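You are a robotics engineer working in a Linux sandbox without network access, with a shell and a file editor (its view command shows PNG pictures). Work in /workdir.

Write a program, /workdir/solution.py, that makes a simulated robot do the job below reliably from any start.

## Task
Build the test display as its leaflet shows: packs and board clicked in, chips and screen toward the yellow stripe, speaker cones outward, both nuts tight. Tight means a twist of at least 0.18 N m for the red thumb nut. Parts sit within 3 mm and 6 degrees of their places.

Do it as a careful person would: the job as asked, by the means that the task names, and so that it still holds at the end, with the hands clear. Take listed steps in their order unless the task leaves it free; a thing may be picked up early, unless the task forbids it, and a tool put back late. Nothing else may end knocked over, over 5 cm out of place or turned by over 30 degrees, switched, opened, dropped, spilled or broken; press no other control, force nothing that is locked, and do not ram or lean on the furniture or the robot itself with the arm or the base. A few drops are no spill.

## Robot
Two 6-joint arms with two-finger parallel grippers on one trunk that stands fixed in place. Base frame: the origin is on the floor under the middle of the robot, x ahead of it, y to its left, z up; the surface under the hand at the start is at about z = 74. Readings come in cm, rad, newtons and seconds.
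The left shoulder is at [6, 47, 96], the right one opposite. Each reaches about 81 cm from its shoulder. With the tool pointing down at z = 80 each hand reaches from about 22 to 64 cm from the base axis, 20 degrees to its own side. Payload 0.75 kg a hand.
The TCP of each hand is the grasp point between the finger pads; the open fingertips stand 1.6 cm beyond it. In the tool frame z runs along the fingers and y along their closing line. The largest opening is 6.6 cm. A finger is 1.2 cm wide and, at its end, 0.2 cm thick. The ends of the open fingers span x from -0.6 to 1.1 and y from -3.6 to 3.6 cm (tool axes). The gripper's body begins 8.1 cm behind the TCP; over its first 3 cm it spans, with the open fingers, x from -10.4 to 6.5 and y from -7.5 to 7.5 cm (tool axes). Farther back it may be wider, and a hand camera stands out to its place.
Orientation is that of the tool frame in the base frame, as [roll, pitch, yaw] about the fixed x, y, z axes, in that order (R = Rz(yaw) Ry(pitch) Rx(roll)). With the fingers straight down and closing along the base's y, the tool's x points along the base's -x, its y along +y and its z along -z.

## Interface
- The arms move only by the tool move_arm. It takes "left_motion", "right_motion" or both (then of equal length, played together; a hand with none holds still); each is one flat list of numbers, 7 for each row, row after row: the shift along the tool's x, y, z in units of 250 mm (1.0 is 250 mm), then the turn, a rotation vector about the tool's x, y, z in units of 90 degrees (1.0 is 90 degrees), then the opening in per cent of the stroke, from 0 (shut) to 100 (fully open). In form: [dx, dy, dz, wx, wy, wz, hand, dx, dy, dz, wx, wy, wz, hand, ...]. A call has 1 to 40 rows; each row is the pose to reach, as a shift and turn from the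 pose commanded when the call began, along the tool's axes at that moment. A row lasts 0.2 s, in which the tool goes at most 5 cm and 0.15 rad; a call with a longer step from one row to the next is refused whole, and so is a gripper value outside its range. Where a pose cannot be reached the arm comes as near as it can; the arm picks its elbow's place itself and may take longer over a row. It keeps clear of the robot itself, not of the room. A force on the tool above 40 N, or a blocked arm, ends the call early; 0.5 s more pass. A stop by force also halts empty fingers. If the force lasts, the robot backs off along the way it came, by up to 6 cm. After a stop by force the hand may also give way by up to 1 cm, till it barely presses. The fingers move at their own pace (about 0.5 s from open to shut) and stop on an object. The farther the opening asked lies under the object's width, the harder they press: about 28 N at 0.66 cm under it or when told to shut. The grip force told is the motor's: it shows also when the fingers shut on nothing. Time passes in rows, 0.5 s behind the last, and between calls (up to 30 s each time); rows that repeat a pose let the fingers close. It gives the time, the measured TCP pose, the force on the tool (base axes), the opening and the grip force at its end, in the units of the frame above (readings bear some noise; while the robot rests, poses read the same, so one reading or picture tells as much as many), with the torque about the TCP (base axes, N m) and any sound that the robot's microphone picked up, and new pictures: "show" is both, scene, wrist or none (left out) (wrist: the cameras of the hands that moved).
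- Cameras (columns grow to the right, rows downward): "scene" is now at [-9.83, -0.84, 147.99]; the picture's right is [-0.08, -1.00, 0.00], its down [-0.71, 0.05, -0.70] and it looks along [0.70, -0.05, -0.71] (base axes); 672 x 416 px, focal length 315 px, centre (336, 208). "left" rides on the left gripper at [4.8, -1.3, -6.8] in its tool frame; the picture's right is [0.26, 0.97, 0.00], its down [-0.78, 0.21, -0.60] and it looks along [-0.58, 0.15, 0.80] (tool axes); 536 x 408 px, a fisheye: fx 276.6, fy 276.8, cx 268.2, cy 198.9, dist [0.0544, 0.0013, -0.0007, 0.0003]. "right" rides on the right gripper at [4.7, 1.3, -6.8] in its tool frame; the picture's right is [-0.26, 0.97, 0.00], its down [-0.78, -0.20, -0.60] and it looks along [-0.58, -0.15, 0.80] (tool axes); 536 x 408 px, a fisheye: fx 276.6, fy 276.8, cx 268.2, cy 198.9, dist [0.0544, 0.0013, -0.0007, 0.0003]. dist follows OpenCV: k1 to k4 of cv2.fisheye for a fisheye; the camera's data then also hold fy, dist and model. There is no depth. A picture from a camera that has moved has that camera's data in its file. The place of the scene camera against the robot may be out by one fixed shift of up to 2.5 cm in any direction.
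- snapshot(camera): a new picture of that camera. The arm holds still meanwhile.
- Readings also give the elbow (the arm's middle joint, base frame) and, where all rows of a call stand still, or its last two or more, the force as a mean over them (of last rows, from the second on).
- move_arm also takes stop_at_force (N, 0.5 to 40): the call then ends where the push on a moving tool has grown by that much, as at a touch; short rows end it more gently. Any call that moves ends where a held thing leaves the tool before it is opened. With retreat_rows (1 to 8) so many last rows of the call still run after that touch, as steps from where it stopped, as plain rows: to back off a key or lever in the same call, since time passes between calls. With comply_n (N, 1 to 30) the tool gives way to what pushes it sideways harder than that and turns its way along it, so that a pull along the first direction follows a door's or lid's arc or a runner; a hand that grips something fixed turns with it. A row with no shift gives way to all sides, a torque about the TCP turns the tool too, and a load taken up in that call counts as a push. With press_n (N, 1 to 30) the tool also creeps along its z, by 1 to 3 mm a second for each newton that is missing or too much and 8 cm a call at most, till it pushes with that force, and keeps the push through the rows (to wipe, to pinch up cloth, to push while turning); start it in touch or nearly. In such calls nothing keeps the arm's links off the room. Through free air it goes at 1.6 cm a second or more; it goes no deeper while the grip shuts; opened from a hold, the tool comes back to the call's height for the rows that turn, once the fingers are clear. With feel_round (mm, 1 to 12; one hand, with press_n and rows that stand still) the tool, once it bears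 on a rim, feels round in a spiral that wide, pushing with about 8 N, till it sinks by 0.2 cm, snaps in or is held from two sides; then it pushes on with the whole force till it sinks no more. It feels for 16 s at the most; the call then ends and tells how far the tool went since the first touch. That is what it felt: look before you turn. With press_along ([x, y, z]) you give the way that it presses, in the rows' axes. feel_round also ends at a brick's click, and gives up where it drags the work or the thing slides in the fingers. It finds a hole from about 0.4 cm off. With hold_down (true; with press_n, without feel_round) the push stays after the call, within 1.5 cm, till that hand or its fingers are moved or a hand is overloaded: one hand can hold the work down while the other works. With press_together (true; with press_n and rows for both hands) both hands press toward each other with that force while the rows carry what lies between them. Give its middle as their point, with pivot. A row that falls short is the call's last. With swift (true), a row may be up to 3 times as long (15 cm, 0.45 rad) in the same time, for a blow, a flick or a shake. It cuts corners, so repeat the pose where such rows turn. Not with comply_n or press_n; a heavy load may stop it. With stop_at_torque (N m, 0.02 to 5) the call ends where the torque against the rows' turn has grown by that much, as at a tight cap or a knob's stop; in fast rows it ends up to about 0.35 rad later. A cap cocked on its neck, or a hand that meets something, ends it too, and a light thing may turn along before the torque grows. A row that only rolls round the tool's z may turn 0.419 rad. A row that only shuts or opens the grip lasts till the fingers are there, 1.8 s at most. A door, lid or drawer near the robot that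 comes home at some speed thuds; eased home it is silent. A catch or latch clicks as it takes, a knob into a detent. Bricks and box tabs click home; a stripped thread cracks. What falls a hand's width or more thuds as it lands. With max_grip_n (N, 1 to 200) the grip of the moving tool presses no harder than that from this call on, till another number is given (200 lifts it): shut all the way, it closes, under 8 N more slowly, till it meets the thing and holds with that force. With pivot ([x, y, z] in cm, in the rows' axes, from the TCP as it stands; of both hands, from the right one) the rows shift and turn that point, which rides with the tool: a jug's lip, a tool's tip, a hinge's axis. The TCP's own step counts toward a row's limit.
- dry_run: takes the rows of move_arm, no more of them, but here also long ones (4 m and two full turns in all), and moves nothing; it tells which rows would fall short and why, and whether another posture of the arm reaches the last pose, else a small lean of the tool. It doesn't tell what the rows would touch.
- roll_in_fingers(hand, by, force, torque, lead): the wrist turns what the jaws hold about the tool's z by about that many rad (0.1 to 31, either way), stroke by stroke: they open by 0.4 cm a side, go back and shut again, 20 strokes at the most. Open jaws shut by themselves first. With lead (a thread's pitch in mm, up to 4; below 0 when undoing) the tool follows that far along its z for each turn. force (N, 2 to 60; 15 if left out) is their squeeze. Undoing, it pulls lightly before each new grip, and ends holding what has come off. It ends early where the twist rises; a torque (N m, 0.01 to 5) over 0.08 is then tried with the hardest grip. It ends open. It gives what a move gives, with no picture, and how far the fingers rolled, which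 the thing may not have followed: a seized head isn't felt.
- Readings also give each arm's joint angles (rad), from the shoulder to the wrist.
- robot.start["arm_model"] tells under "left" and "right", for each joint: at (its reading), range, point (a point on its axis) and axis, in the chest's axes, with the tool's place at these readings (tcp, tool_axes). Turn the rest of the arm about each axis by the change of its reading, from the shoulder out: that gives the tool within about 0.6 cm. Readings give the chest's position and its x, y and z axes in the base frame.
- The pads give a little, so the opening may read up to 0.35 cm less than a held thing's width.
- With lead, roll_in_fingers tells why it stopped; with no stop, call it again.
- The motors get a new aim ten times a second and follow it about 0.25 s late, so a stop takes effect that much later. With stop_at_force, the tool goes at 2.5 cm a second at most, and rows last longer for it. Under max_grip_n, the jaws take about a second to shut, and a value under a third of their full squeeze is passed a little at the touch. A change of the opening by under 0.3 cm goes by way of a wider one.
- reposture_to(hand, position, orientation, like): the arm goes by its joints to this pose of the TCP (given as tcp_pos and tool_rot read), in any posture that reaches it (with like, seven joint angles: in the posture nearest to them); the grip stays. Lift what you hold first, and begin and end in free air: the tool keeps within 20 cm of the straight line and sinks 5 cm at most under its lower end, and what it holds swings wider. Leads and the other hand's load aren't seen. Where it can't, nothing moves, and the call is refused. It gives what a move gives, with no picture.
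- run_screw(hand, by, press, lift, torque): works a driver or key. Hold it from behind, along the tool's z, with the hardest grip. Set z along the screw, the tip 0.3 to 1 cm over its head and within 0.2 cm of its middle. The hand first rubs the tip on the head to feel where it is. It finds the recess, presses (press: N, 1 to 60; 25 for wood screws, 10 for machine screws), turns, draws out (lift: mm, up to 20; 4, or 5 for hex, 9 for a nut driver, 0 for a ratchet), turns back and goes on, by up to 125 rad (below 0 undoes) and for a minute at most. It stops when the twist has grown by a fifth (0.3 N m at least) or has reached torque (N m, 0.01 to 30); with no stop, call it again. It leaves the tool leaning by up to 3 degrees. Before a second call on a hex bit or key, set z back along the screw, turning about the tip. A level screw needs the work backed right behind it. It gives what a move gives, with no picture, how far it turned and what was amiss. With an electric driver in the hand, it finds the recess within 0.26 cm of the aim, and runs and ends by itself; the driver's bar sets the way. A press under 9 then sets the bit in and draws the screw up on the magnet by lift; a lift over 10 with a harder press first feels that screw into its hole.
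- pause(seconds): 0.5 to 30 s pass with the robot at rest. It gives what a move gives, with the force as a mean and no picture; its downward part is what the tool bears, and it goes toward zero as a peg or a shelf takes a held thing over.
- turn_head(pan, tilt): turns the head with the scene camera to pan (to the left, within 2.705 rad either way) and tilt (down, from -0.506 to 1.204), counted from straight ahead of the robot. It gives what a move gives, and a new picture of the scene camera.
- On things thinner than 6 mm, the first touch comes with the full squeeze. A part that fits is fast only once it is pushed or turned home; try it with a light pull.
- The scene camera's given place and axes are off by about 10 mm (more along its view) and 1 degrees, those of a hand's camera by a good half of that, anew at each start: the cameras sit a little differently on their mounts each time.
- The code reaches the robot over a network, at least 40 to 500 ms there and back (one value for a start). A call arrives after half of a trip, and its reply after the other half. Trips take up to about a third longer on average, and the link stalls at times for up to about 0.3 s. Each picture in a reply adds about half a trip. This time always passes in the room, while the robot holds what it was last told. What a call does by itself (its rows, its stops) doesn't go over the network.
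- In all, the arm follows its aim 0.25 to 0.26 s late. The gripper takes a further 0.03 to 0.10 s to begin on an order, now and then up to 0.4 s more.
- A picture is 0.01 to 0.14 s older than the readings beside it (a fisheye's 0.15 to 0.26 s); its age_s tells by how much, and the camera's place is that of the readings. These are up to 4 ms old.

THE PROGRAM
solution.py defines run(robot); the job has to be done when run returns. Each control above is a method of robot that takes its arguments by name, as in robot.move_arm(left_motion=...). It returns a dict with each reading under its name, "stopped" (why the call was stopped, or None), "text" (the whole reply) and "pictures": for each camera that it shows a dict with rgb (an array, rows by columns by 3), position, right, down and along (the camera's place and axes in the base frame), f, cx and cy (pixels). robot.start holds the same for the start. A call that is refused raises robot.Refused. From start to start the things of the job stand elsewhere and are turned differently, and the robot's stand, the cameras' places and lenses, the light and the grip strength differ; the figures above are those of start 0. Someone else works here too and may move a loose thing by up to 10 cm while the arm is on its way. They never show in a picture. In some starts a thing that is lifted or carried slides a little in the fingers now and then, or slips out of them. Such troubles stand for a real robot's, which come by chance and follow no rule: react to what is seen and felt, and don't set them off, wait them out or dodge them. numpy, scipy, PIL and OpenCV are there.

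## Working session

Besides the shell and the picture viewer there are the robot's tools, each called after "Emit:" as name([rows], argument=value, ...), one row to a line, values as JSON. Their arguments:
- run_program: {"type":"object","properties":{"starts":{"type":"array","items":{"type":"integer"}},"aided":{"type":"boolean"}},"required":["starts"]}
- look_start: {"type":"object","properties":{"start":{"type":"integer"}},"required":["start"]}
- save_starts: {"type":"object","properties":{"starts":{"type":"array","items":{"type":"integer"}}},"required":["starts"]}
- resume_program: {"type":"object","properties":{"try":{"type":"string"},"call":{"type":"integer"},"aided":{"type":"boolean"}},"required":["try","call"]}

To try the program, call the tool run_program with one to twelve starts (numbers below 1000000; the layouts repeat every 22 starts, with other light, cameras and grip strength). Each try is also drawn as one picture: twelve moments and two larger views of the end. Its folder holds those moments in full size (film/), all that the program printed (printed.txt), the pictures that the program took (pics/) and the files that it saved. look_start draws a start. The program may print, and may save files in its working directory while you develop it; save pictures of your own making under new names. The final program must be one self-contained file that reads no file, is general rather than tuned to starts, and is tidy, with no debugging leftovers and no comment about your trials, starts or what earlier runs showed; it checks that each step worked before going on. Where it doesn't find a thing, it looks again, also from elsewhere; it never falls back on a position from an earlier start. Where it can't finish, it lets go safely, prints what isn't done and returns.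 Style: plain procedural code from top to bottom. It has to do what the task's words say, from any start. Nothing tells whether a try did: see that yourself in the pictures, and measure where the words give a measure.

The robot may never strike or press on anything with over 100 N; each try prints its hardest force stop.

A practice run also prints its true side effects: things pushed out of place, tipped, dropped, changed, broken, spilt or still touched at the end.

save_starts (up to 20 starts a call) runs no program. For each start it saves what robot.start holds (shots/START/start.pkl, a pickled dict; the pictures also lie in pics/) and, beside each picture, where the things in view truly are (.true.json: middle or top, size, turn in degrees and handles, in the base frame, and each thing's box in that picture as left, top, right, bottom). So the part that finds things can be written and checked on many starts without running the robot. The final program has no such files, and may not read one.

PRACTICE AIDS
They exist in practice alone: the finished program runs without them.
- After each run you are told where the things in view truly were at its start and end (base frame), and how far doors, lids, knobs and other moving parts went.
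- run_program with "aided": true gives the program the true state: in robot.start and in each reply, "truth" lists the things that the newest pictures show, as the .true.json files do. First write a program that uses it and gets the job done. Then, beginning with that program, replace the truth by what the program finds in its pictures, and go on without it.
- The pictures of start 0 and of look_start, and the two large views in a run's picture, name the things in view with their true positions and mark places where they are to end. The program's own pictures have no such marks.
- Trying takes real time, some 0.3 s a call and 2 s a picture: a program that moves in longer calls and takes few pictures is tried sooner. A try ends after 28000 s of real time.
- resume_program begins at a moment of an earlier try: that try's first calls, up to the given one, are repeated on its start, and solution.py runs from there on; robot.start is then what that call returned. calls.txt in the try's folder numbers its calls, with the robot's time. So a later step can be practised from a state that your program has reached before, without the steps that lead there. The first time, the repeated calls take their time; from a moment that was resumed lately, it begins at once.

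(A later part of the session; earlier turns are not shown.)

```bash
cd /workdir; cat src/j_find.py
```

```text
# ----------------------------------------------------------------------------------------------
# Finding things
# ----------------------------------------------------------------------------------------------
TINTS = {"pack": BLUE, "nut": RED, "lid": YELLOW, "post": ALU}
TABLE_TINT = np.float32([0.69, 1.0, 1.34])
DECK_SHADOW = 24.0  # up to here the robot's deck may hide the table from the scene camera


def overview(job, attempt):
    """A picture of the scene camera with the arms out of the way."""
    for arm in job.arms.values():
        park(job, arm)
    pan, tilt = ((0.0, 0.85), (0.25, 0.75), (-0.25, 0.95))[attempt % 3]
    view = make_view(order(job, "turn_head", pan=pan, tilt=tilt)["pictures"]["scene"])
    view.T = pose(job.scene_shift) @ view.T
    return view


def search_table(job, view, group, known):
    """Puts a flat thing, with what stands in it, where it fits the scene picture best; gives the fit's score."""
    level, rated, best = group[0].T[2, 3], [], (0.0, group[0].T)
    for y in (-30, 0, 30):
        grid = np.array(list(itertools.product(np.arange(-22, 22.1), np.arange(-15, 15), [0])))
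        centre = np.array([43, y, level])
        grid = grid[[all(box_distance(apply(inv(t.T), [centre + p]) * [1, 1, 0], t.shape) > 3 for t in known) for p in grid]]
        for yaw in np.arange(0, 360, 9) * DEG if len(grid) else ():
            carry_along(group, pose(centre, rot(EZ * yaw)))
            scores = sweep(view, group, [view.table], grid, 2.0)
            rated.append((scores.max(), pose(centre + grid[scores.argmax()], rot(EZ * yaw))))
    for _, T in sorted(rated, key=lambda r: -r[0])[:8]:
        carry_along(group, T)
        score = fit(view, group, known + [view.table], freedom([0.7, 0.7, 0], [0, 0, 4]), T[:3, 3]).score
        best = max(best, (score, group[0].T), key=lambda r: r[0])
    carry_along(group, best[1])
    trace("scene", group[0].name, best[0], best[1][:2, 3], heading(best[1]) / DEG)
    return best[0]


def without_cast(light):
    """Takes the camera's colour cast out of a picture by the table's pale blue."""
    r, g, b = np.moveaxis(light, 2, 0)
    table = light[(b > 1.15 * r) & (b < 1.8 * g) & (b < 0.93) & (g < 0.93) & (g > 0.12)]
    return light * TABLE_TINT / np.median(table / table[:, 1:2], 0) if len(table) > 500 else light


def tint_map(view, colour):
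    """From -1 to 1 for each pixel: how surely it is of one of the TINTS, glare or not."""
    r, g, b = np.moveaxis(without_cast(view.light), 2, 0)
    grey = np.minimum(0.55 - np.abs(np.log((b + 0.01) / (r + 0.01)) + 0.12), 0.87 - g / np.percentile(g, 85)) / 0.12
    leads = {BLUE: (np.minimum(b - 2.1 * g + 1.1 * r, b - r) / (b + 0.02) - 0.21) / 0.08,
             RED: (np.minimum(r - 3 * g + 2 * b, r - b) / (r + 0.03) - 0.3) / 0.2,
             YELLOW: ((np.minimum(r, g) - b) / (np.maximum(r, g) + 0.03) - 0.32) / 0.08,
             ALU: np.minimum(grey, -cv2.dilate(cv2.erode(grey, np.ones((33, 33))), np.ones((45, 45))))}
    return np.clip(leads[colour], -1, 1)


def evidence(job, view, colour):
    """For each pixel: what speaks for the colour, for a dark and for a pale face, and how far known things are."""
    height, width = view.rgb.shape[:2]
    pixels = np.stack(np.meshgrid(np.arange(0.5, width, 2), np.arange(0.5, height, 2)), -1).reshape(-1, 2)
    depth, _, known, _ = cast(view.T[:3, 3], rays_of(view, pixels), in_the_way(job, view, []))
    alike = np.ptp(known, axis=1) < 22 if colour == ALU else (known == colour).all(1)
    depth, taken = (cv2.resize(np.float32(a).reshape(height // 2, -1), (width, height), interpolation=cv2.INTER_NEAREST)
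                    for a in (depth * in_picture(view, pixels, 1), alike))
    tint = tint_map(view, colour)
    bright = view.light.max(2)
    pale = np.clip(bright / np.percentile(view.light, 85) / 0.3, 0, 2) - 1
    hole = 1 - bright / (cv2.morphologyEx(bright, cv2.MORPH_CLOSE, np.ones((9, 9))) + 0.01)
    other = np.maximum(tint_map(view, RED if colour == BLUE else BLUE), 0)
    faces = [np.minimum(tint, 1 - cv2.dilate(taken, np.ones((5, 5)))),
             np.minimum(-tint, -pale) if colour == BLUE else 8 * hole * (tint > 0), np.minimum(-tint, pale * 0.5)]
    return Record(view=view, faces=np.float32(faces * (1 - other)).reshape(3, -1), depth=depth.ravel())


@functools.cache
def skin_of(kind):
    """Points spread over a part, about its middle: their normals, areas and faces (coloured, dark or pale)."""
    form, pieces = SHAPES[kind], []
    spacing = form.radius / 9
    for way in np.vstack([np.eye(3), -np.eye(3)]):
        spans = [np.linspace(-h, h, 2 * int(2 * h / spacing) + 3)[1::2] * (w == 0) for h, w in zip(form.high - form.middle, way)]
        rays = unit(np.unique(list(itertools.product(*spans)), axis=0) - way * 900)
        distance, owner, colour, normal = cast(form.middle + way * 900, rays, [thing(kind, form, np.eye(4))])
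        keep = (owner == 0) & (normal @ way > np.abs(normal).max(1) - 1e-3)
        area = (form.high - form.low)[way == 0].prod() / len(rays)
        face = np.where((colour == TINTS[kind]).all(1), 0, np.where(colour.max(1) < 100, 1, 2))
        pieces.append([a[keep] for a in (way * 900 + rays * distance[:, None], normal * area / np.maximum(normal @ way, 0.5)[:, None], face)])
    return [np.concatenate(p) for p in zip(*pieces)]


def look_up(clue, points):
    """The pixel of each point, and whether it is in plain view."""
    height, width = clue.view.rgb.shape[:2]
    pixels = np.rint(project(clue.view, points)).astype(int)
    index = np.clip(pixels[..., 1], 0, height - 1) * width + np.clip(pixels[..., 0], 0, width - 1)
    return index, np.linalg.norm(points - clue.view.T[:3, 3], axis=-1) < clue.depth[index] + 0.4


def likeness(clues, kind, places, turns, level):
    """For each pose of a part's middle: the area that shows as it should less the area that doesn't, and both together."""
    local, normals, faces = skin_of(kind)
    points, normals = places[:, None] + local @ turns.transpose(0, 2, 1), normals @ turns.transpose(0, 2, 1)
    score = whole = 0
    for clue in clues:
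        index, free = look_up(clue, points)
        area = np.maximum((normals * unit(clue.view.T[:3, 3] - points)).sum(2), 0) * free
        score, whole = score + (area * clue.faces[faces, index]).sum(1), whole + area.sum(1)
    low = points[..., 2].min(1) - level
    return score - whole * (np.maximum(-low, 0) + np.maximum(low - 1.5, 0)) * 0.3, whole


def resting_turns(kind):
    tips = [EY * tip for tip in range(0, 16 if kind == "lid" else 91, 15)] + [EX * 90] * (kind == "pack")
    return np.array([rot(EZ * yaw * DEG) @ rot(tip * DEG) for tip in tips for yaw in range(0, 360, 15)])


def search_loose(job, views, kind, around, level):
    """The part of this kind, lying at about this level, that best explains the patches of its colour in all the views, or None."""
    clues, dice = [evidence(job, view, TINTS[kind]) for view in views], np.random.default_rng(0)
    steps = np.arange(-18, 18, 0.5)
    spots = np.array(list(itertools.product(steps + around[0], steps + around[1], level + np.arange(0.8, 4.5, 0.6))))
    votes = np.array([clue.faces[0, index] * free for clue in clues for index, free in [look_up(clue, spots)]])
    spots = spots[(votes.sum(0) > 1.5) & (votes.min(0) > -0.5) & (spots[:, 0] < job.back + 2)]
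    if not len(spots):
        return None
    turns = dice.choice(resting_turns(kind), 4000)
    places = dice.choice(spots, 4000) * [1, 1, 0] + dice.normal(size=(4000, 3)) * 0.3
    places[:, 2] += level + 0.5 - (skin_of(kind)[0] @ turns[:, 2].T).min(0)
    scores = np.concatenate([likeness(clues, kind, p, R, level)[0] for p, R in zip(np.split(places, 10), np.split(turns, 10))])
    for keep, size in [(60, 1.0)] * 3 + [(25, 0.6)] * 4 + [(10, 0.35)] * 4 + [(3, 0.15)] * 4:
        best, rows = np.argsort(-scores)[:keep], np.arange(keep)
        jitter = dice.normal(size=(400 // keep, keep, 6)) * dice.random((400 // keep, keep, 1)) * size * np.repeat([0.5, 0.25], 3)
        jitter[0] = 0
        places = (places[best] + jitter[..., :3]).reshape(-1, 3)
        turns = Rotation.from_rotvec(jitter[..., 3:].reshape(-1, 3)).as_matrix() @ np.tile(turns[best], (400 // keep, 1, 1))
        scores, whole = likeness(clues, kind, places, turns, level)
        best = scores.reshape(-1, keep).argmax(0) * keep + rows
        places, turns, scores, whole = places[best], turns[best], scores[best], whole[best]
    best = scores.argmax()
    part = thing(kind, SHAPES[kind], pose(places[best], turns[best]) @ pose(-SHAPES[kind].middle))
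    trace("loose", kind, scores[best] / whole[best], whole[best], places[best], lean(part.T) / DEG, heading(part.T) / DEG)
    return set_to_rest(job, part) if scores[best] > 0.3 * whole[best] and whole[best] > 1.5 * part.shape.radius ** 2 else None


def set_to_rest(job, part):
    """A part that seems nearly upright stands upright, most likely on the table or the tray, and none is sunk into them."""
    if lean(part.T) < {"nut": 20, "lid": 2}.get(part.name, 10) * DEG:
        part.T = pose(middle(part), rot(EZ * heading(part.T))) @ pose(-part.shape.middle)
        level = min((TABLE_TOP, TABLE_TOP + STOCK_LEVEL), key=lambda z: abs(z - part.T[2, 3]))
        if abs(level - part.T[2, 3]) < 0.3:
            part.T[2, 3] = level
    points = apply(part.T, np.vstack([s.points for s in part.shape.solids]))
    over_tray = (np.abs(apply(inv(job.tray.T), points)) < job.tray.shape.high - 0.6)[:, :2].all(1)
    part.T[2, 3] += max((TABLE_TOP + STOCK_LEVEL * over_tray - points[:, 2]).max(), 0)
    return part


def is_missing(job, kind):
    return sum(t.name == kind for t in job.things) < sum(name == kind for _, name, *_ in SEATS)


def confirm(job, arm, part):
    """Measures the edges of a part from two sides; tells whether it is really there."""
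    attend(job, part, freedom(0.6, 6), middle(part))
    seen = [look_at(job, arm, part, middle(part), (45, 60), rank=rank) and measure(job, take_view(job, arm), part) for rank in (0, 2)]
    job.part = None
    return any(seen) and bool(set_to_rest(job, part))


def find_loose(job, kinds, around):
    """Looks for missing parts by their colour, near a place and then farther off; tells whether all are found."""
    levels = [TABLE_TOP] + [TABLE_TOP + POST_TOP] * ("screen" in job.seated)
    for offset in ((0, 0), (-7, 0), (0, 12), (0, -12), (-8, 24), (-8, -24), (10, 0)):
        target, views = np.r_[around[:2] + offset, TABLE_TOP + 1], []
        arm = nearest_arm(job, target)
        park(job, other_arm(job, arm))
        for distance, swing, dip in ((31, -45, 55), (29, -10, 40), (29, 0, 72), (31, 35, 50)):
            if look_from(job, arm, target, distance, swing, dip):
                views.append(take_view(job, arm))
        for kind, level in itertools.product(kinds, levels):
            while is_missing(job, kind) and len(views) > 1 and (part := search_loose(job, views, kind, target, level)):
                job.things.append(part)
                if kind in ("lid", "post") and not confirm(job, arm, part):
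                    job.things.pop()
                    break
        if not any(is_missing(job, kind) for kind in kinds):
            return True
    return False


def inspect(job, item, slide, twist):
    """Measures a flat thing, with what stands in it, from near by; tells whether it was seen."""
    arm = nearest_arm(job, middle(item))
    park(job, other_arm(job, arm))
    if item is job.base:
        jostle_base(job, slide, twist)
    else:
        attend(job, item, freedom([slide, slide, 0.05], [0.2, 0.2, twist]))
    return any(look_from(job, arm, middle(item), 31, swing, dip) and measure(job, take_view(job, arm), item, 0.35)
               for swing, dip in ((0, 55), (-35, 45), (30, 65)))


def bare_spots(job, view):
    """The places in front of the base where the picture shows nothing but table."""
    def colours(points):
        return np.log(pixel_values(view.light, project(view, points)) + 0.01)

    near = colours(apply(job.base.T, [(-6.5, y, 0) for y in range(-7, 8)]))
    ring = np.array([(r * np.cos(a), r * np.sin(a), 0) for r in (1.2, 2.6) for a in np.arange(8) * np.pi / 4])
    spots = [np.r_[job.base.T[:2, 3] + (x, y), TABLE_TOP] for x, ys in ((-10.6, range(-12, 13, 4)), (-8.8, (-4, 0, 4))) for y in ys]
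    rings = [spot + ring for spot in spots]
    changes = [colours(points[points[:, 0] > min(DECK_SHADOW, points[:, 0].max() - 0.1)]) - np.median(near, 0) for points in rings]
    return [spot for spot, change in zip(spots, changes) if np.abs(change).max() < 0.9 and np.ptp(change, axis=1).max() < 0.35]


def survey(job):
    """Finds the kit and learns the errors of both arms; tells whether that worked."""
    for attempt in range(3):
        view, job.things, scores = overview(job, attempt), [], []
        for name, level in (("base", 0), ("rack", 0), ("tray", 0), ("lid", LID_LEVEL)):
            carrier = thing(name, SHAPES[name], shift(z=TABLE_TOP + level))
            group = [carrier] + [thing(part, SHAPES[part], carrier.T @ shift(x, y, STOCK_LEVEL), carrier) for part, x, y in STOCK.get(name, [])]
            scores.append(search_table(job, view, group, job.things))
            job.things += group
        job.base, rack, job.tray, lid = (t for t in job.things if t.home is None)
        job.back, seeming = job.base.T[0, 3] + 22, job.base.T
        jostle_base(job, 1.5, 2.0)
        if min(scores) > 0.3 and all(park(job, other_arm(job, arm)) or calibrate(job, arm) for arm in job.arms.values()):
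            view.T = job.base.T @ inv(seeming) @ view.T
            job.back, job.spots = job.base.T[0, 3] + 22, bare_spots(job, view)
            trace("SPOTS", len(job.spots))
            if all(inspect(job, item, 0.9, 3.0) for item in (job.tray, lid, rack)):
                return find_loose(job, ("pack", "nut"), middle(job.tray)) or any(t.name == "pack" for t in job.things)
    return False


def find_carrier(job, carrier):
    """Looks for the base, the rack or the tray where it was, and then all over the table; tells whether it is found."""
    if inspect(job, carrier, 0.8, 6.0):
        return True
    group = group_of(job, carrier)
    for attempt in range(3):
        view, before = overview(job, attempt), carrier.T
        others = [t for t in job.things if not among(t, group) and t.name not in ("pack", "nut") and not holder_of(job, t)]
        if search_table(job, view, group, others) > 0.3 and inspect(job, carrier, 0.9, 3.0):
            return True
        carry_along(group, before)
    return False


def find_again(job, part):
    """Looks for what a part stands in, and for a loose part also by its colour."""
    trace("FIND AGAIN", part.name)
    if part.home and find_carrier(job, part.home) and part.name == "post" and spot_part(job, nearest_arm(job, middle(part)), part):
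        return
    if part.name in TINTS:
        job.things, job.part = [t for t in job.things if t is not part], None
        if not find_loose(job, [part.name], middle(part)):
            job.things.append(part)
```

```bash
cd /workdir; cat src/m_job.py; cat src/f_room.py; cat src/l_nuts.py
```

```text
# ----------------------------------------------------------------------------------------------
# The job
# ----------------------------------------------------------------------------------------------
def report(label, trouble):
    print(f"{label}: {trouble}")
    trace("TROUBLE", trouble)


def rest_at(job, part, stop):
    part.T, part.home = job.base.T @ stop.place, stop.home


def get_clear(job, move):
    """After trouble: lifts the hand out of the work, with the part if it still has it; tells whether it has."""
    arm, part = move.arm, move.part
    park(job, other_arm(job, arm))
    if arm.held and arm.width < max(move.grip.width - 0.5, 0.02):
        arm.held = job.part = None
        for stop in (move.start, move.goal):
            if norm((job.base.T @ stop.place - part.T)[:2, 3]) < 2:
                rest_at(job, part, stop)
    if not arm.held:
        set_fingers(job, arm, max(move.grip.width + 0.9, arm.width))
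    lowest = part.T[2, 3] if arm.held else tool_of(arm)[2, 3] - 2
    glide(job, arm, shift(z=max(TABLE_TOP + ROD_TOP + 1 - lowest, 1.5)) @ tool_of(arm), step=0.6)
    return bool(arm.held)


def deliver(job, move):
    """Puts the held part in its seat or on its station, after finding the base anew if that fails."""
    for attempt in range(3):
        try:
            if move.goal.seat:
                return put_in(job, move)
            return require(set_down(job, move.arm, move.goal.place), f"the {move.part.name} does not stand")
        except RuntimeError as trouble:
            if attempt == 2 or not get_clear(job, move):
                raise
            report(move.part.name, trouble)
            park(job, move.arm)
            require(find_carrier(job, job.base), "the base is lost")


def carry_out(job, move):
    """Takes a part and puts it in a seat or on a station; tells whether it is seen to sit there."""
    arm, part = move.arm, move.part
    take(job, move)
    deliver(job, move)
    let_go(job, arm, move.grip.width)
    part.home = move.goal.home
    return sits_right(job, arm, part, move.goal.place) or (move.goal.seat and part.name in CLICKING and has_clicked(job))


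def put_away(job, move):
    """Leaves the held part on a station, or else where it came from."""
    arm, part, kind, stop = move.arm, move.part, KINDS[move.part.name], refuge(job, move)
    try:
        if stop.home and kind.foot is not None:
            seat, corner = stop.place @ shift(z=(0.8 - kind.drop) * (stop.home is not job.base)), corner_for(job, arm, stop)
            bring(job, arm, seat @ hover_pose(kind, corner))
            any(enter_by_corner(job, arm, seat, corner) for attempt in range(3))
        else:
            set_down(job, arm, stop.place)
    except RuntimeError as trouble:
        report(part.name, trouble)
        T = job.base.T @ stop.place @ inv(arm.grip)
        travel(job, arm, shift(z=stop.rise) @ T)
        glide(job, arm, T, step=0.4)
    let_go(job, arm, move.grip.width)
    rest_at(job, part, stop)


def fill_seat(job, label, name, point, yaw):
    """Tells whether the part got into its seat."""
    for attempt in range(9):
        if is_missing(job, name):
            find_loose(job, [name], job.base.T[:3, 3])
        move = next_move(job, label, name, point, yaw)
        if not move:
            report(label, f"no way to take a {name}")
            for part in unused(job, name):
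                find_again(job, part)
            continue
        job.move = move
        trace("MOVE", label, move.part.name, move.arm.name, move.grip.tilt, move.last)
        try:
            if carry_out(job, move) and move.last:
                job.seated[label] = move.part
                return True
        except RuntimeError as trouble:
            report(label, trouble)
            if get_clear(job, move):
                put_away(job, move)
            find_again(job, move.part)
    return False


def tighten(job, label):
    """Tells whether the nut got tight."""
    for attempt in range(3):
        try:
            if screw_down(job, job.seated[label]):
                return True
        except RuntimeError as trouble:
            report(label, trouble)
            find_carrier(job, job.base)
    return False


def build(job):
    for label, name, point, yaw in SEATS:
        if label not in job.seated and not fill_seat(job, label, name, point, yaw):
            return
        if label not in job.done and (name != "nut" or tighten(job, label)):
            job.done.append(label)
        checkpoint(job, label)


def wind_up(job):
    """Puts down what is still held, takes the hands away and tells what is not done."""
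    for arm in sorted(job.arms.values(), key=lambda arm: not arm.held):
        try:
            if arm.held and get_clear(job, job.move):
                put_away(job, job.move)
            park(job, arm)
        except (RuntimeError, job.robot.Refused) as trouble:
            report(f"{arm.name} hand", trouble)
    missing = [label for label, *_ in SEATS if label not in job.done]
    print("Not done: " + ", ".join(missing) if missing else "The display is built.")


def run(robot):
    job = make_job(robot)
    try:
        require(survey(job), "the kit was not found")
        checkpoint(job, "surveyed")
        build(job)
    except (RuntimeError, ValueError, robot.Refused) as trouble:
        report("Giving up", trouble)
    wind_up(job)


# ----------------------------------------------------------------------------------------------
# Room: how near the hand and what it holds come to the things on the table
# ----------------------------------------------------------------------------------------------
def box_distance(points, form):
    over = np.maximum(form.bulk[:, None, :, 0] - points, points - form.bulk[:, None, :, 1])
    return float((np.linalg.norm(np.maximum(over, 0), axis=2) + np.minimum(over.max(2), 0)).min(initial=9.0))


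def within(points, form, margin):
    return points[((points > form.low - margin) & (points < form.high + margin)).all(1)]


def distance_between(a, b, far=3.0):
    """The least distance between two things, up to far; below 0 where they overlap."""
    least = far
    if norm(apply(a.T, a.shape.middle) - apply(b.T, b.shape.middle)) > a.shape.radius + b.shape.radius + far:
        return least
    for one, other in ((a, b), (b, a)):
        points = within(apply(inv(other.T) @ one.T, one.shape.outline), other.shape, far)
        if len(points) and other.name == "hand":
            least = min(least, *((points @ s.planes[:, :3].T + s.planes[:, 3]).max(1).min() for s in other.shape.solids))
        elif len(points):
            least = min(least, box_distance(points, other.shape))
    return least


def hand_thing(arm, T, width):
    return thing("hand", hand_shape(arm.name, round(min(width, 6.6) + 0.05, 1)), T)


def room_for(job, item, skip=(), far=3.0, arm=None):
    """How far a hand or a part stays from the table, the robot, the leaflets behind the work, the things and arm's other hand."""
    points = apply(item.T, item.shape.outline)
    height = points[:, 2] - TABLE_TOP
    least = min(far, height.min(), (job.back + 0.35 * height - points[:, 0]).min())
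    offset = sum(a.errors[6:9] for a in job.arms.values()) / 2
    least = min(least, box_distance(within(points - offset, ROBOT, far + 1.4), ROBOT) - 1.4)
    for other in job.things:
        if not any(other is s for s in skip) and not any(other is a.held for a in job.arms.values()):
            least = min(least, distance_between(item, other, far))
    if arm:
        other = other_arm(job, arm)
        least = min(least, distance_between(item, hand_thing(other, tool_of(other), other.width), far))
    return least


def strain(arm, T):
    """How awkward a tool pose, or each of a stack, is for the arm; infinite where it is out of reach."""
    q = inverse(arm.name, pose(-arm.errors[6:9]) @ T) - arm.errors[:6]
    bend, roll, pitch, spin = q[..., 2] - ELBOW_BEND, q[..., 3], q[..., 4], q[..., 5]
    beyond = (bend < 0.3) | (pitch < 0.4) | (np.abs(roll) > 1.45) | ((q < JOINT_LOW + 0.12) | (q > JOINT_HIGH - 0.12)).any(-1)
    cost = (np.maximum(0.85 - bend, 0) / 0.3) ** 2 + (np.maximum(0.8 - pitch, 0) / 0.4) ** 2 + (spin / 3) ** 2 * 0.5
    return np.where(beyond, np.inf, cost)


# ----------------------------------------------------------------------------------------------
# Screwing a nut down
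# ----------------------------------------------------------------------------------------------
TIGHT, AMPLE = 0.26, 0.38  # N m as read, which takes in the wrist's friction
NOTCH = 0.065  # rad from one pose of a stroke to the next


def stroke_for(job, arm, nut):
    """The tool's poses in the nut's frame along the longest clockwise stroke; the tool leans if the arm is too short."""
    def is_easy(grip):
        hand = hand_thing(arm, shift(z=-THREAD) @ nut.T @ grip, 3.6)
        return strain(arm, nut.T @ grip) < np.inf and room_for(job, hand, [nut], 0.5) > 0.05

    ahead = np.arctan2(*apply(inv(nut.T), SHOULDER[arm.name])[1::-1]) + np.pi
    best = []
    for tilt in (0, 9, 16, 23):
        halves = [list(itertools.takewhile(is_easy, (grip_at("nut", (ahead + way * (k + 0.5) * NOTCH) / DEG, tilt) for k in range(38))))
                  for way in (1, -1)]
        best = max(best, halves[0][::-1] + halves[1], key=len)
        if len(best) * NOTCH > 1.8:
            break
    return best


def swing(job, arm, nut, grips, press=0.0, **options):
    joints = [joints_for(arm, nut.T @ grip) for grip in grips]
    return follow(job, arm, joints, [load_for(arm, q, middle(nut), -EZ * press) for q in joints], hold=1, **options)


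def twist_home(job, arm, nut, grips):
    """Turns on notch by notch, at most till the fingers have slid over a corner of the nut; tells whether it is tight."""
    twists = []
    for grip in grips[:17]:
        reply = swing(job, arm, nut, [grip], 1.0)
        twists.append(-read_pose(reply, arm.name)[:3, 2] @ reply[arm.name + "_torque"])
        trace("twist", len(twists), twists[-1], arm.width)
        if twists[-1] > AMPLE:
            return True
    return sorted(twists)[-2] > TIGHT


def turn_nut(job, arm, nut, grips):
    """Runs the nut down with a light grip till it is snug, then tightens it with the full one; tells whether it is tight."""
    turned, snug, floor = 0.0, False, job.base.T[2, 3] + NUT_LEVEL
    while turned < 1.6 * THREAD / PITCH * 2 * np.pi:
        loosen(job, PART, freedom([0.04, 0.04, 0.01], 0))
        measure(job, take_view(job, arm), nut)
        require(settle(job, arm, nut.T @ grips[0], tolerance=0.12), "the hand does not get round the nut")
        set_fingers(job, arm, 0, 5, max_grip_n=200 if snug else 15)
        require(abs(arm.width - 2.45) < 0.3, "the grip on the nut is amiss")
        if not snug:
            snug = bool(swing(job, arm, nut, grips[2::2], 1.5, stop_at_torque=0.12)["stopped"])
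        elif twist_home(job, arm, nut, grips[1:]):
            return True
        else:
            snug = False
        reached = int(np.argmin([norm(gap(tool_of(arm), nut.T @ grip)[3:]) for grip in grips]))
        turned += max(reached * NOTCH, 0.5)
        nut.T[2, 3] = max(nut.T[2, 3] - reached * NOTCH / (2 * np.pi) * PITCH, floor)
        trace("stroke", turned, snug, apply(inv(job.base.T), nut.T[:3, 3]), arm.width)
        set_fingers(job, arm, 3.6)
        swing(job, arm, nut, grips[:reached + 1:2][::-1])
    return False


def screw_down(job, nut):
    """Tightens a nut that sits on its rod; tells whether it is then tight and seen down on the lid."""
    place = pose(np.r_[apply(inv(job.base.T), nut.T[:3, 3])[:2], NUT_LEVEL])
    strokes = [(arm, stroke_for(job, arm, nut)) for arm in job.arms.values()]
    arm, grips = max(strokes, key=lambda s: len(s[1]) - (s[1] and strain(s[0], nut.T @ s[1][0]) or 0))
    trace("SCREW", arm.name, len(grips), lean(grips[0] @ pose(R=DOWN)) / DEG)
    require(len(grips) > 8, "no hand can turn the nut")
    park(job, other_arm(job, arm))
    try:
        travel(job, arm, shift(z=3.5) @ nut.T @ grips[0], 100)
        attend(job, nut, freedom([0.15, 0.15, 0.03], 0.1))
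        require(measure(job, take_view(job, arm), nut), "the nut is not where it was")
        arm.opening = 3.8 / 0.066
        glide(job, arm, shift(z=1.8) @ nut.T @ grips[0], step=0.6, hold=1)
        require(settle(job, arm, shift(z=1.8) @ nut.T @ grips[0], tolerance=0.15, height=0.4), "the hand does not get over the nut")
        glide(job, arm, nut.T @ grips[0], step=0.6)
        tight = turn_nut(job, arm, nut, grips)
    finally:
        job.part = None
        set_fingers(job, arm, 3.8, max_grip_n=200)
        glide(job, arm, pose(way_up(tool_of(arm)) * 4.5) @ tool_of(arm), step=0.7)
    return sits_right(job, arm, nut, place, False) and tight
```

```bash
cd /workdir; cat src/h_plan.py; diff src/j_find.py src_bak_0720/j_find.py | head -150
```

```text
# ----------------------------------------------------------------------------------------------
# Planning: which hand takes a part how, so that it can also put it in
# ----------------------------------------------------------------------------------------------
# ways: (turn of the tool about the part in degrees, width gripped); depth: of the fingertips under the top;
# asides: how far from the middle it may be held; turns: how many seatings look the same; draw: lift out of
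# its holder; drop: way down into its seat; wiggle: degrees. For those that go in corner first, each along x
# and y: foot: half size; lean: degrees; inset: of the low corner as it dips in; pull: newtons that draw it
# into the seat's corner
def kind_of(ways, depth, asides, turns, draw, drop, wiggle, foot=None, lean=(0, 0), inset=(0, 0), pull=(0, 0)):
    return Record(ways=ways, depth=depth, asides=asides, turns=turns, draw=draw, drop=drop, wiggle=wiggle,
                  foot=foot and np.array(foot), lean=np.array(lean), inset=np.array(inset), pull=np.array(pull))


def across(width):
    return [(90, width), (270, width)]


KINDS = {
    "pack": kind_of(across(2.0) + [(0, 3.8), (180, 3.8)], 2.8, [0], 2, 2.0, 0.5, 1.5, (1.0, 1.9), (9, 5), (0.22, 0.25), (1.2, 1.2)),
    "board": kind_of(across(0.12), 1.05, [0], 1, 2.2, 0.68, 1.5, (0.06, 2.95), (6, 4), (0.18, 0.25), (1.6, 0.8)),
    "post": kind_of([(a, 2.0) for a in range(0, 360, 90)], 2.8, [0], 4, 3.2, 10.3, 3.0),
    "speaker": kind_of(across(0.5), 1.6, [0, 0.9, -0.9], 1, 2.2, 8.0, 1.5, (0.26, 2.45), (9, 4), (0.18, 0.15), (1.3, 1.0)),
    "wall": kind_of(across(0.5), 1.5, [0, 2, -2], 2, 2.2, 8.0, 0.8, (0.26, 6.23), (9, 2), (0.18, 0.15), (1.3, 1.0)),
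    "screen": kind_of(across(0.5), 1.6, [0, 2, -2], 1, 2.2, 8.0, 0.8, (0.26, 6.25), (9, 2), (0.18, 0.15), (1.3, 1.0)),
    "lid": kind_of(across(1.3), 1.4, [0, 1.2, -1.2, 2.4, -2.4], 2, 2.0, 1.8, 0.5),
    "nut": kind_of([(a, 2.5) for a in range(0, 360, 20)], 1.1, [0], 1, 2.0, 0.8, 8.0),
}
# in the leaflet's order: name, kind, place on the base, turn in degrees
SEATS = ([(f"{side} pack", "pack", (1.1, y, 1.2), 0) for side, y in (("left", 2.6), ("right", -2.6))]
         + [("driver board", "board", (-1.4, 0, 1.7), 0)]
         + [(f"{'back' if x > 0 else 'front'} {'left' if y > 0 else 'right'} post", "post", (x, y, 1.2), 0) for x, y in RODS]
         + [("right speaker", "speaker", (0, -6.8, 1.7), 90), ("left speaker", "speaker", (0, 6.8, 1.7), -90),
            ("back wall", "wall", (3, 0, 1.7), 0), ("screen", "screen", (-3, 0, 1.7), 0), ("lid", "lid", (0, 0, POST_TOP), 0),
            ("front left nut", "nut", (-3, 6.8, NUT_LEVEL + THREAD), 0), ("back right nut", "nut", (3, -6.8, NUT_LEVEL + THREAD), 0)])
CLICKING = ("pack", "board")
TILTS = np.array([0, 7, -7, 14, -14, 21, -21, 28, -28, 35, -35, 42, -42, 50, -50, 58, -58, 75, -75, 90, -90])
TIPPED_GRIPS = {"pack": [(0, 0, 1.0), (0, 0, 1.6), (0, 0, -1.4), (0, 0, -3.2)], "nut": [(0, 0, 0.3)],
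                "post": [(0, 0, 1.0), (0, 0, -2.0)]}
TRAY_SPOTS = [(x, y, STOCK_LEVEL) for x, y in ((-8.7, -3.5), (-8.7, 0), (-8.7, 3.5), (1.4, -3.5), (1.4, 0), (1.4, 3.5))]
HOP = 4.0  # the cost of setting a part down and taking it anew


def tool_pose(point, yaw, tilt):
    """The tool with its pads at the point, pointing down but for a tilt about its closing line."""
    return pose(point, rot(EZ * yaw) @ rot(EY * -tilt) @ DOWN) @ pose(-PAD)


def grip_at(name, yaw, tilt, off=(0, 0, 0)):
    """The tool's pose in the frame of a part that it holds; a nut lies a little nearer to the wrist's axis."""
    point = np.array([0, 0, SHAPES[name].high[2] - KINDS[name].depth + 0.55]) + off
    return tool_pose(point, yaw * DEG, tilt * DEG) @ shift(x=0.08 * (name == "nut"))


def corner_pose(kind, corner, depth, inward, leaning, twist=0.0):
    """A part's pose in its seat's frame, leaning on a low corner that lies so deep under the seat's rim."""
    foot, (about_y, about_x) = np.r_[kind.foot * corner, 0], kind.lean * corner * leaning
    place = foot + np.r_[-kind.inset * corner * inward, kind.drop - depth]
    return pose(place, rot(np.array([-about_x, about_y, twist]) * DEG)) @ pose(-foot)


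def hover_pose(kind, corner):
    return shift(z=kind.drop + 0.5) if kind.foot is None else corner_pose(kind, corner, -0.5, 1, 1)


def corner_for(job, arm, stop):
    """The seat's corner that lies toward the arm's shoulder, or toward the only post that guides the part."""
    T = job.base.T @ stop.place
    corner = np.where((SHOULDER[arm.name] - T[:3, 3]) @ T[:3, :2] > 0, 1.0, -1.0)
    return np.array([corner[0], stop.guide or corner[1]])


def grips_of(part):
    """The ways to hold a part: the tool's pose in the part's frame, and as it is before the jaws turn the part square."""
    kind, tipped, grips = KINDS[part.name], lean(part.T) > 12 * DEG, []
    twists = (0, 8, -8, 16, -16, 24, -24) if part.name == "lid" else (0,)
    shifts = [(0, aside, 0) for aside in kind.asides] + TIPPED_GRIPS.get(part.name, []) * int(tipped)
    for (yaw, width), tilt, off, twist in itertools.product(kind.ways, TILTS, shifts, twists):
        if abs(tilt) <= 50 or tipped:
            grips.append(Record(T=grip_at(part.name, yaw, tilt, off), loose=grip_at(part.name, yaw + twist, tilt, off),
                                width=width, tilt=tilt, odd=off[2] != 0,
                                cost=0.3 * (width > 3) + norm(off) / 1.5 + (twist / 10) ** 2))
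    return grips


def stop_at(job, T, rise, seat=False, cost=0.0, short=0.0, guide=0):
    """A place for a part: rise is its way up from there, short how far above it the hand lets go."""
    return Record(place=inv(job.base.T) @ T, rise=rise, seat=seat, home=job.base if seat else None, cost=cost, short=short, guide=guide)


def seats_at(job, name, point, yaw, guide=0):
    kind = KINDS[name]
    shorts = (0, 0.6, 1.2) if kind.drop > 5 and kind.foot is not None else (0,)
    turns = np.arange(kind.turns) * 2 * np.pi / kind.turns
    return [stop_at(job, job.base.T @ pose(point, rot(EZ * (yaw * DEG + a))), kind.drop + 1, True, short * 3 + 3 * abs(guide), short, guide)
            for a in turns for short in shorts]


def stations_for(job, part, label=None):
    """Where a part can wait for another grip: a speaker in the posts' free slots, what stands well on the table or the tray."""
    stops = []
    if part.name == "speaker":
        for other, name, point, yaw in SEATS:
            if name == "speaker" and other not in job.seated:
                stops += seats_at(job, name, point, yaw + 180) + seats_at(job, name, point, yaw) * (other != label)
        stops += [stop for side in (1, -1) for stop in seats_at(job, "speaker", (-3, side * 3.8, 1.7), 0, side)]
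    if part.name in ("pack", "post", "nut"):
        tips = [0, -np.sign(part.T[2, 0]) * 90] if part.name != "nut" and lean(part.T) > 55 * DEG else [0]
        spots = [*job.spots, *apply(job.tray.T, TRAY_SPOTS)]
        for spot, yaw, tip in itertools.product(spots, range(0, 360, 20), tips):
            R = rot(EZ * yaw * DEG) @ rot(EY * tip * DEG)
            height = -((part.shape.outline - part.shape.middle) @ R[2]).min()
            stops.append(stop_at(job, pose(spot + EZ * height, R) @ pose(-part.shape.middle), 2.0))
    return stops


def effort(job, arm, part, stop, grips, first):
    """How awkward each grip is for the arm at a stop."""
    T, tools = job.base.T @ stop.place, np.array([grip.loose if first else grip.T for grip in grips])
    poses = [shift(z=stop.short) @ T, shift(z=stop.rise) @ T]
    if stop.seat:
        poses.append(shift(z=1.5) @ T @ hover_pose(KINDS[part.name], corner_for(job, arm, stop)))
    slope = np.arccos(np.clip(-(T @ tools)[:, 2, 2], -1, 1)) / DEG
    askew = (np.abs((T @ tools)[:, 2, 1]) > 0.6) | (np.array([grip.odd for grip in grips]) & stop.seat)
    ease = (2.5 if part.name == "nut" else 25) if stop.seat else 40
    return np.max([strain(arm, P @ tools) for P in poses], 0) + np.where(askew, np.inf, (slope / ease) ** 2)


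def cheapest_route(table, tolls, goals):
    """The best chain of (from, grip, to) from stop 0 to one of the last stops, in three moves at the most."""
    spent, chains, best = np.r_[0, np.full(len(table) - 1, np.inf)], [[]] * len(table), (np.inf, None)
    for hop in range(3):
        taking = spent[:, None] + table
        putting = taking.min(0) + tolls + table
        grips, sources = putting.argmin(1), taking.argmin(0)
        spent, chains = putting.min(1) + HOP, [chains[sources[g]] + [(sources[g], g, k)] for k, g in enumerate(grips)]
        last = len(table) - goals + spent[-goals:].argmin()
        best = min(best, (spent[last], chains[last]), key=lambda b: b[0])
        spent[0] = spent[-goals:] = np.inf
    return best


def crowding(job, part, stop, arm, tool, width):
    """The cost of the tightest spot for the opened hand at a stop; what the part rests on only has to be cleared."""
    T = shift(z=stop.short) @ job.base.T @ stop.place
    hand = hand_thing(arm, T @ tool, width + (0.4 if stop.seat else 0.7))
    over = apply(hand.T, hand.shape.outline)[:, 2].min() - apply(T, part.shape.outline)[:, 2].min()
    hand.T = shift(z=np.clip(0.7 - over, 0, 0.4)) @ hand.T
    room = min(room_for(job, hand, [part], 0.7), over + 0.3 * (over > 0.1))
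    return np.inf if room < 0.08 else ((0.7 - room) / 0.25) ** 2


def is_free(job, part, stop):
    return stop.seat or room_for(job, thing(part.name, part.shape, shift(z=1.3) @ job.base.T @ stop.place), [part], 1.5) > 1.2


def refuge(job, move):
    """Where the held part can be left in its present grip: on the easiest station, or else where it came from."""
    stops = [stop for stop in stations_for(job, move.part) if not stop.seat and is_free(job, move.part, stop)]
    costs = np.array([effort(job, move.arm, move.part, stop, [move.grip], False)[0] for stop in stops])
    fitting = (stops[k] for k in np.argsort(costs)
               if costs[k] + crowding(job, move.part, stops[k], move.arm, move.grip.T, move.grip.width) < np.inf)
    return next(fitting, move.start)


def plan(job, part, stations, goals):
    """The first move of the easiest way to bring a part to one of the goals, or None."""
    kind, grips = KINDS[part.name], grips_of(part)
    start = stop_at(job, part.T, kind.drop + 2.5 if part.home is job.base else kind.draw)
    start.home = part.home
    stops, options = [start, *stations, *goals], list(itertools.product(job.arms.values(), grips))
    table = np.array([np.concatenate([effort(job, arm, part, stop, grips, stop is start) for arm in job.arms.values()])
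                      + (stop.cost if stop is start or is_free(job, part, stop) else np.inf) for stop in stops])
    tolls, checked, best = np.array([grip.cost for _, grip in options]), set(), (np.inf, None)
    for patience in itertools.count(0.0, 0.05):
        hope, route = cheapest_route(table, tolls, len(goals))
        if best[0] <= hope + patience:
            break
        for k, g in {(k, g) for source, g, target in route for k in (source, target)} - checked:
            arm, grip = options[g]
            table[k, g] += crowding(job, part, stops[k], arm, grip.T if k else grip.loose, grip.width)
            checked.add((k, g))
        best = min(best, (sum(table[a, g] + tolls[g] + table[b, g] + HOP for a, g, b in route), route), key=lambda b: b[0])
    cost, route = best
    if route is None:
        return None
    trace("plan", part.name, cost, [(options[g][0].name, int(options[g][1].tilt), options[g][1].width, round(options[g][1].cost, 1), stops[k].short) for _, g, k in route])
    arm, grip = options[route[0][1]]
    return Record(part=part, arm=arm, grip=grip, start=start, goal=stops[route[0][2]], last=len(route) == 1, cost=cost)


def unused(job, name):
    return [t for t in job.things if t.name == name and not among(t, job.seated.values())]


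def next_move(job, label, name, point, yaw):
    """The next move toward filling a seat; where no part can be gripped, one that clears a neighbour out of the way."""
    def best_move():
        moves = [plan(job, part, stations_for(job, part, label), seats_at(job, name, point, yaw)) for part in parts]
        return min(filter(None, moves), key=lambda move: move.cost, default=None)

    things, parts = job.things, unused(job, name)
    move = best_move()
    for other in [t for t in unused(job, "post") + unused(job, "nut") if any(0 < norm(middle(t) - middle(p)) < 12 for p in parts)]:
        if move:
            break
        job.things = [t for t in things if t is not other]
        helps = best_move()
        job.things = things
        if helps:
            stations = stations_for(job, other)
            for stop in stations:
                stop.cost = -norm(stop.place[:2, 3] - helps.goal.place[:2, 3]) / 2
            move = plan(job, other, [], stations)
            move = move and Record(**{**vars(move), "last": False})
    return move
6c6
< TINTS = {"pack": BLUE, "nut": RED, "lid": YELLOW, "post": ALU}
---
> TINTS = {"pack": BLUE, "nut": RED}
49c49
<     """From -1 to 1 for each pixel: how surely it is of one of the TINTS, glare or not."""
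---
>     """From -1 to 1 for each pixel: how surely it is of the packs' blue or the nuts' red, glare or not."""
51,56c51,53
<     grey = np.minimum(0.55 - np.abs(np.log((b + 0.01) / (r + 0.01)) + 0.12), 0.87 - g / np.percentile(g, 85)) / 0.12
<     leads = {BLUE: (np.minimum(b - 2.1 * g + 1.1 * r, b - r) / (b + 0.02) - 0.21) / 0.08,
<              RED: (np.minimum(r - 3 * g + 2 * b, r - b) / (r + 0.03) - 0.3) / 0.2,
<              YELLOW: ((np.minimum(r, g) - b) / (np.maximum(r, g) + 0.03) - 0.32) / 0.08,
<              ALU: np.minimum(grey, -cv2.dilate(cv2.erode(grey, np.ones((33, 33))), np.ones((45, 45))))}
<     return np.clip(leads[colour], -1, 1)
---
>     if colour == BLUE:
>         return np.clip((np.minimum(b - 2.1 * g + 1.1 * r, b - r) / (b + 0.02) - 0.21) / 0.08, -1, 1)
>     return np.clip((np.minimum(r - 3 * g + 2 * b, r - b) / (r + 0.03) - 0.3) / 0.2, -1, 1)
64d60
<     alike = np.ptp(known, axis=1) < 22 if colour == ALU else (known == colour).all(1)
66c62
<                     for a in (depth * in_picture(view, pixels, 1), alike))
---
>                     for a in (depth * in_picture(view, pixels, 1), (known == colour).all(1)))
101c97
< def likeness(clues, kind, places, turns, level):
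---
> def likeness(clues, kind, places, turns):
110,111c106,107
<     low = points[..., 2].min(1) - level
<     return score - whole * (np.maximum(-low, 0) + np.maximum(low - 1.5, 0)) * 0.3, whole
---
>     low = points[..., 2].min(1) - TABLE_TOP
>     return score - whole * (np.maximum(-low, 0) + np.maximum(low - 1.3, 0)) * 0.3, whole
115c111
<     tips = [EY * tip for tip in range(0, 16 if kind == "lid" else 91, 15)] + [EX * 90] * (kind == "pack")
---
>     tips = [EY * tip for tip in range(0, 91, 15)] + [EX * 90] * (kind == "pack")
119,120c115,116
< def search_loose(job, views, kind, around, level):
<     """The part of this kind, lying at about this level, that best explains the patches of its colour in all the views, or None."""
---
> def search_loose(job, views, kind, around, reach):
>     """The part of this kind that best explains the patches of its colour in all the views, or None."""
122,123c118,119
<     steps = np.arange(-18, 18, 0.5)
<     spots = np.array(list(itertools.product(steps + around[0], steps + around[1], level + np.arange(0.8, 4.5, 0.6))))
---
>     steps = np.arange(-reach, reach, 0.5)
>     spots = np.array(list(itertools.product(steps + around[0], steps + around[1], TABLE_TOP + np.arange(0.8, 4.5, 0.6))))
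130,131c126,127
<     places[:, 2] += level + 0.5 - (skin_of(kind)[0] @ turns[:, 2].T).min(0)
<     scores = np.concatenate([likeness(clues, kind, p, R, level)[0] for p, R in zip(np.split(places, 10), np.split(turns, 10))])
---
>     places[:, 2] += TABLE_TOP + 0.5 - (skin_of(kind)[0] @ turns[:, 2].T).min(0)
>     scores = np.concatenate([likeness(clues, kind, p, R)[0] for p, R in zip(np.split(places, 10), np.split(turns, 10))])
138c134
<         scores, whole = likeness(clues, kind, places, turns, level)
---
>         scores, whole = likeness(clues, kind, places, turns)
149c145
<     if lean(part.T) < {"nut": 20, "lid": 2}.get(part.name, 10) * DEG:
---
>     if lean(part.T) < (20 if part.name == "nut" else 10) * DEG:
160,171d155
< def is_missing(job, kind):
<     return sum(t.name == kind for t in job.things) < sum(name == kind for _, name, *_ in SEATS)
< 
< 
< def confirm(job, arm, part):
<     """Measures the edges of a part from two sides; tells whether it is really there."""
<     attend(job, part, freedom(0.6, 6), middle(part))
<     seen = [look_at(job, arm, part, middle(part), (45, 60), rank=rank) and measure(job, take_view(job, arm), part) for rank in (0, 2)]
<     job.part = None
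<     return any(seen) and bool(set_to_rest(job, part))
< 
< 
173,174c157,160
<     """Looks for missing parts by their colour, near a place and then farther off; tells whether all are found."""
<     levels = [TABLE_TOP] + [TABLE_TOP + POST_TOP] * ("screen" in job.seated)
---
>     """Looks for the packs and nuts that are missing, near a place and then farther off; tells whether all are found."""
>     def missing(kind):
>         return sum(t.name == kind for t in job.things) < 2
> 
182,183c168,169
<         for kind, level in itertools.product(kinds, levels):
<             while is_missing(job, kind) and len(views) > 1 and (part := search_loose(job, views, kind, target, level)):
---
>         for kind in kinds:
>             while missing(kind) and len(views) > 1 and (part := search_loose(job, views, kind, target, 18)):
185,188c171
<                 if kind in ("lid", "post") and not confirm(job, arm, part):
<                     job.things.pop()
<                     break
<         if not any(is_missing(job, kind) for kind in kinds):
---
>         if not any(missing(kind) for kind in kinds):
194c177
<     """Measures a flat thing, with what stands in it, from near by; tells whether it was seen."""
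---
>     """Measures a flat thing with what stands in it, or an upright part, from near by; tells whether it was seen."""
239,241c222,228
< def find_carrier(job, carrier):
<     """Looks for the base, the rack or the tray where it was, and then all over the table; tells whether it is found."""
<     if inspect(job, carrier, 0.8, 6.0):
---
> def find_again(job, item):
>     """Looks for a thing that is not where it was thought to be; tells whether it is found."""
>     trace("FIND AGAIN", item.name)
>     if item.name in TINTS:
>         job.things, job.part = [t for t in job.things if t is not item], None
>         return find_loose(job, [item.name], middle(item))
>     if inspect(job, item, 0.8, 6.0):
243c230
<     group = group_of(job, carrier)
---
>     group = group_of(job, item.home or item)
245,247c232,234
<         view, before = overview(job, attempt), carrier.T
<         others = [t for t in job.things if not among(t, group) and t.name not in ("pack", "nut") and not holder_of(job, t)]
<         if search_table(job, view, group, others) > 0.3 and inspect(job, carrier, 0.9, 3.0):
---
>         view = overview(job, attempt)
>         others = [t for t in job.things if not among(t, group) and t.name not in TINTS and not holder_of(job, t)]
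>         if search_table(job, view, group, others) > 0.3 and inspect(job, group[0], 0.9, 3.0):
249d235
<         carry_along(group, before)
251,261d236
< 
< 
< def find_again(job, part):
<     """Looks for what a part stands in, and for a loose part also by its colour."""
<     trace("FIND AGAIN", part.name)
<     if part.home and find_carrier(job, part.home) and part.name == "post" and spot_part(job, nearest_arm(job, middle(part)), part):
<         return
<     if part.name in TINTS:
<         job.things, job.part = [t for t in job.things if t is not part], None
<         if not find_loose(job, [part.name], middle(part)):
<             job.things.append(part)
```

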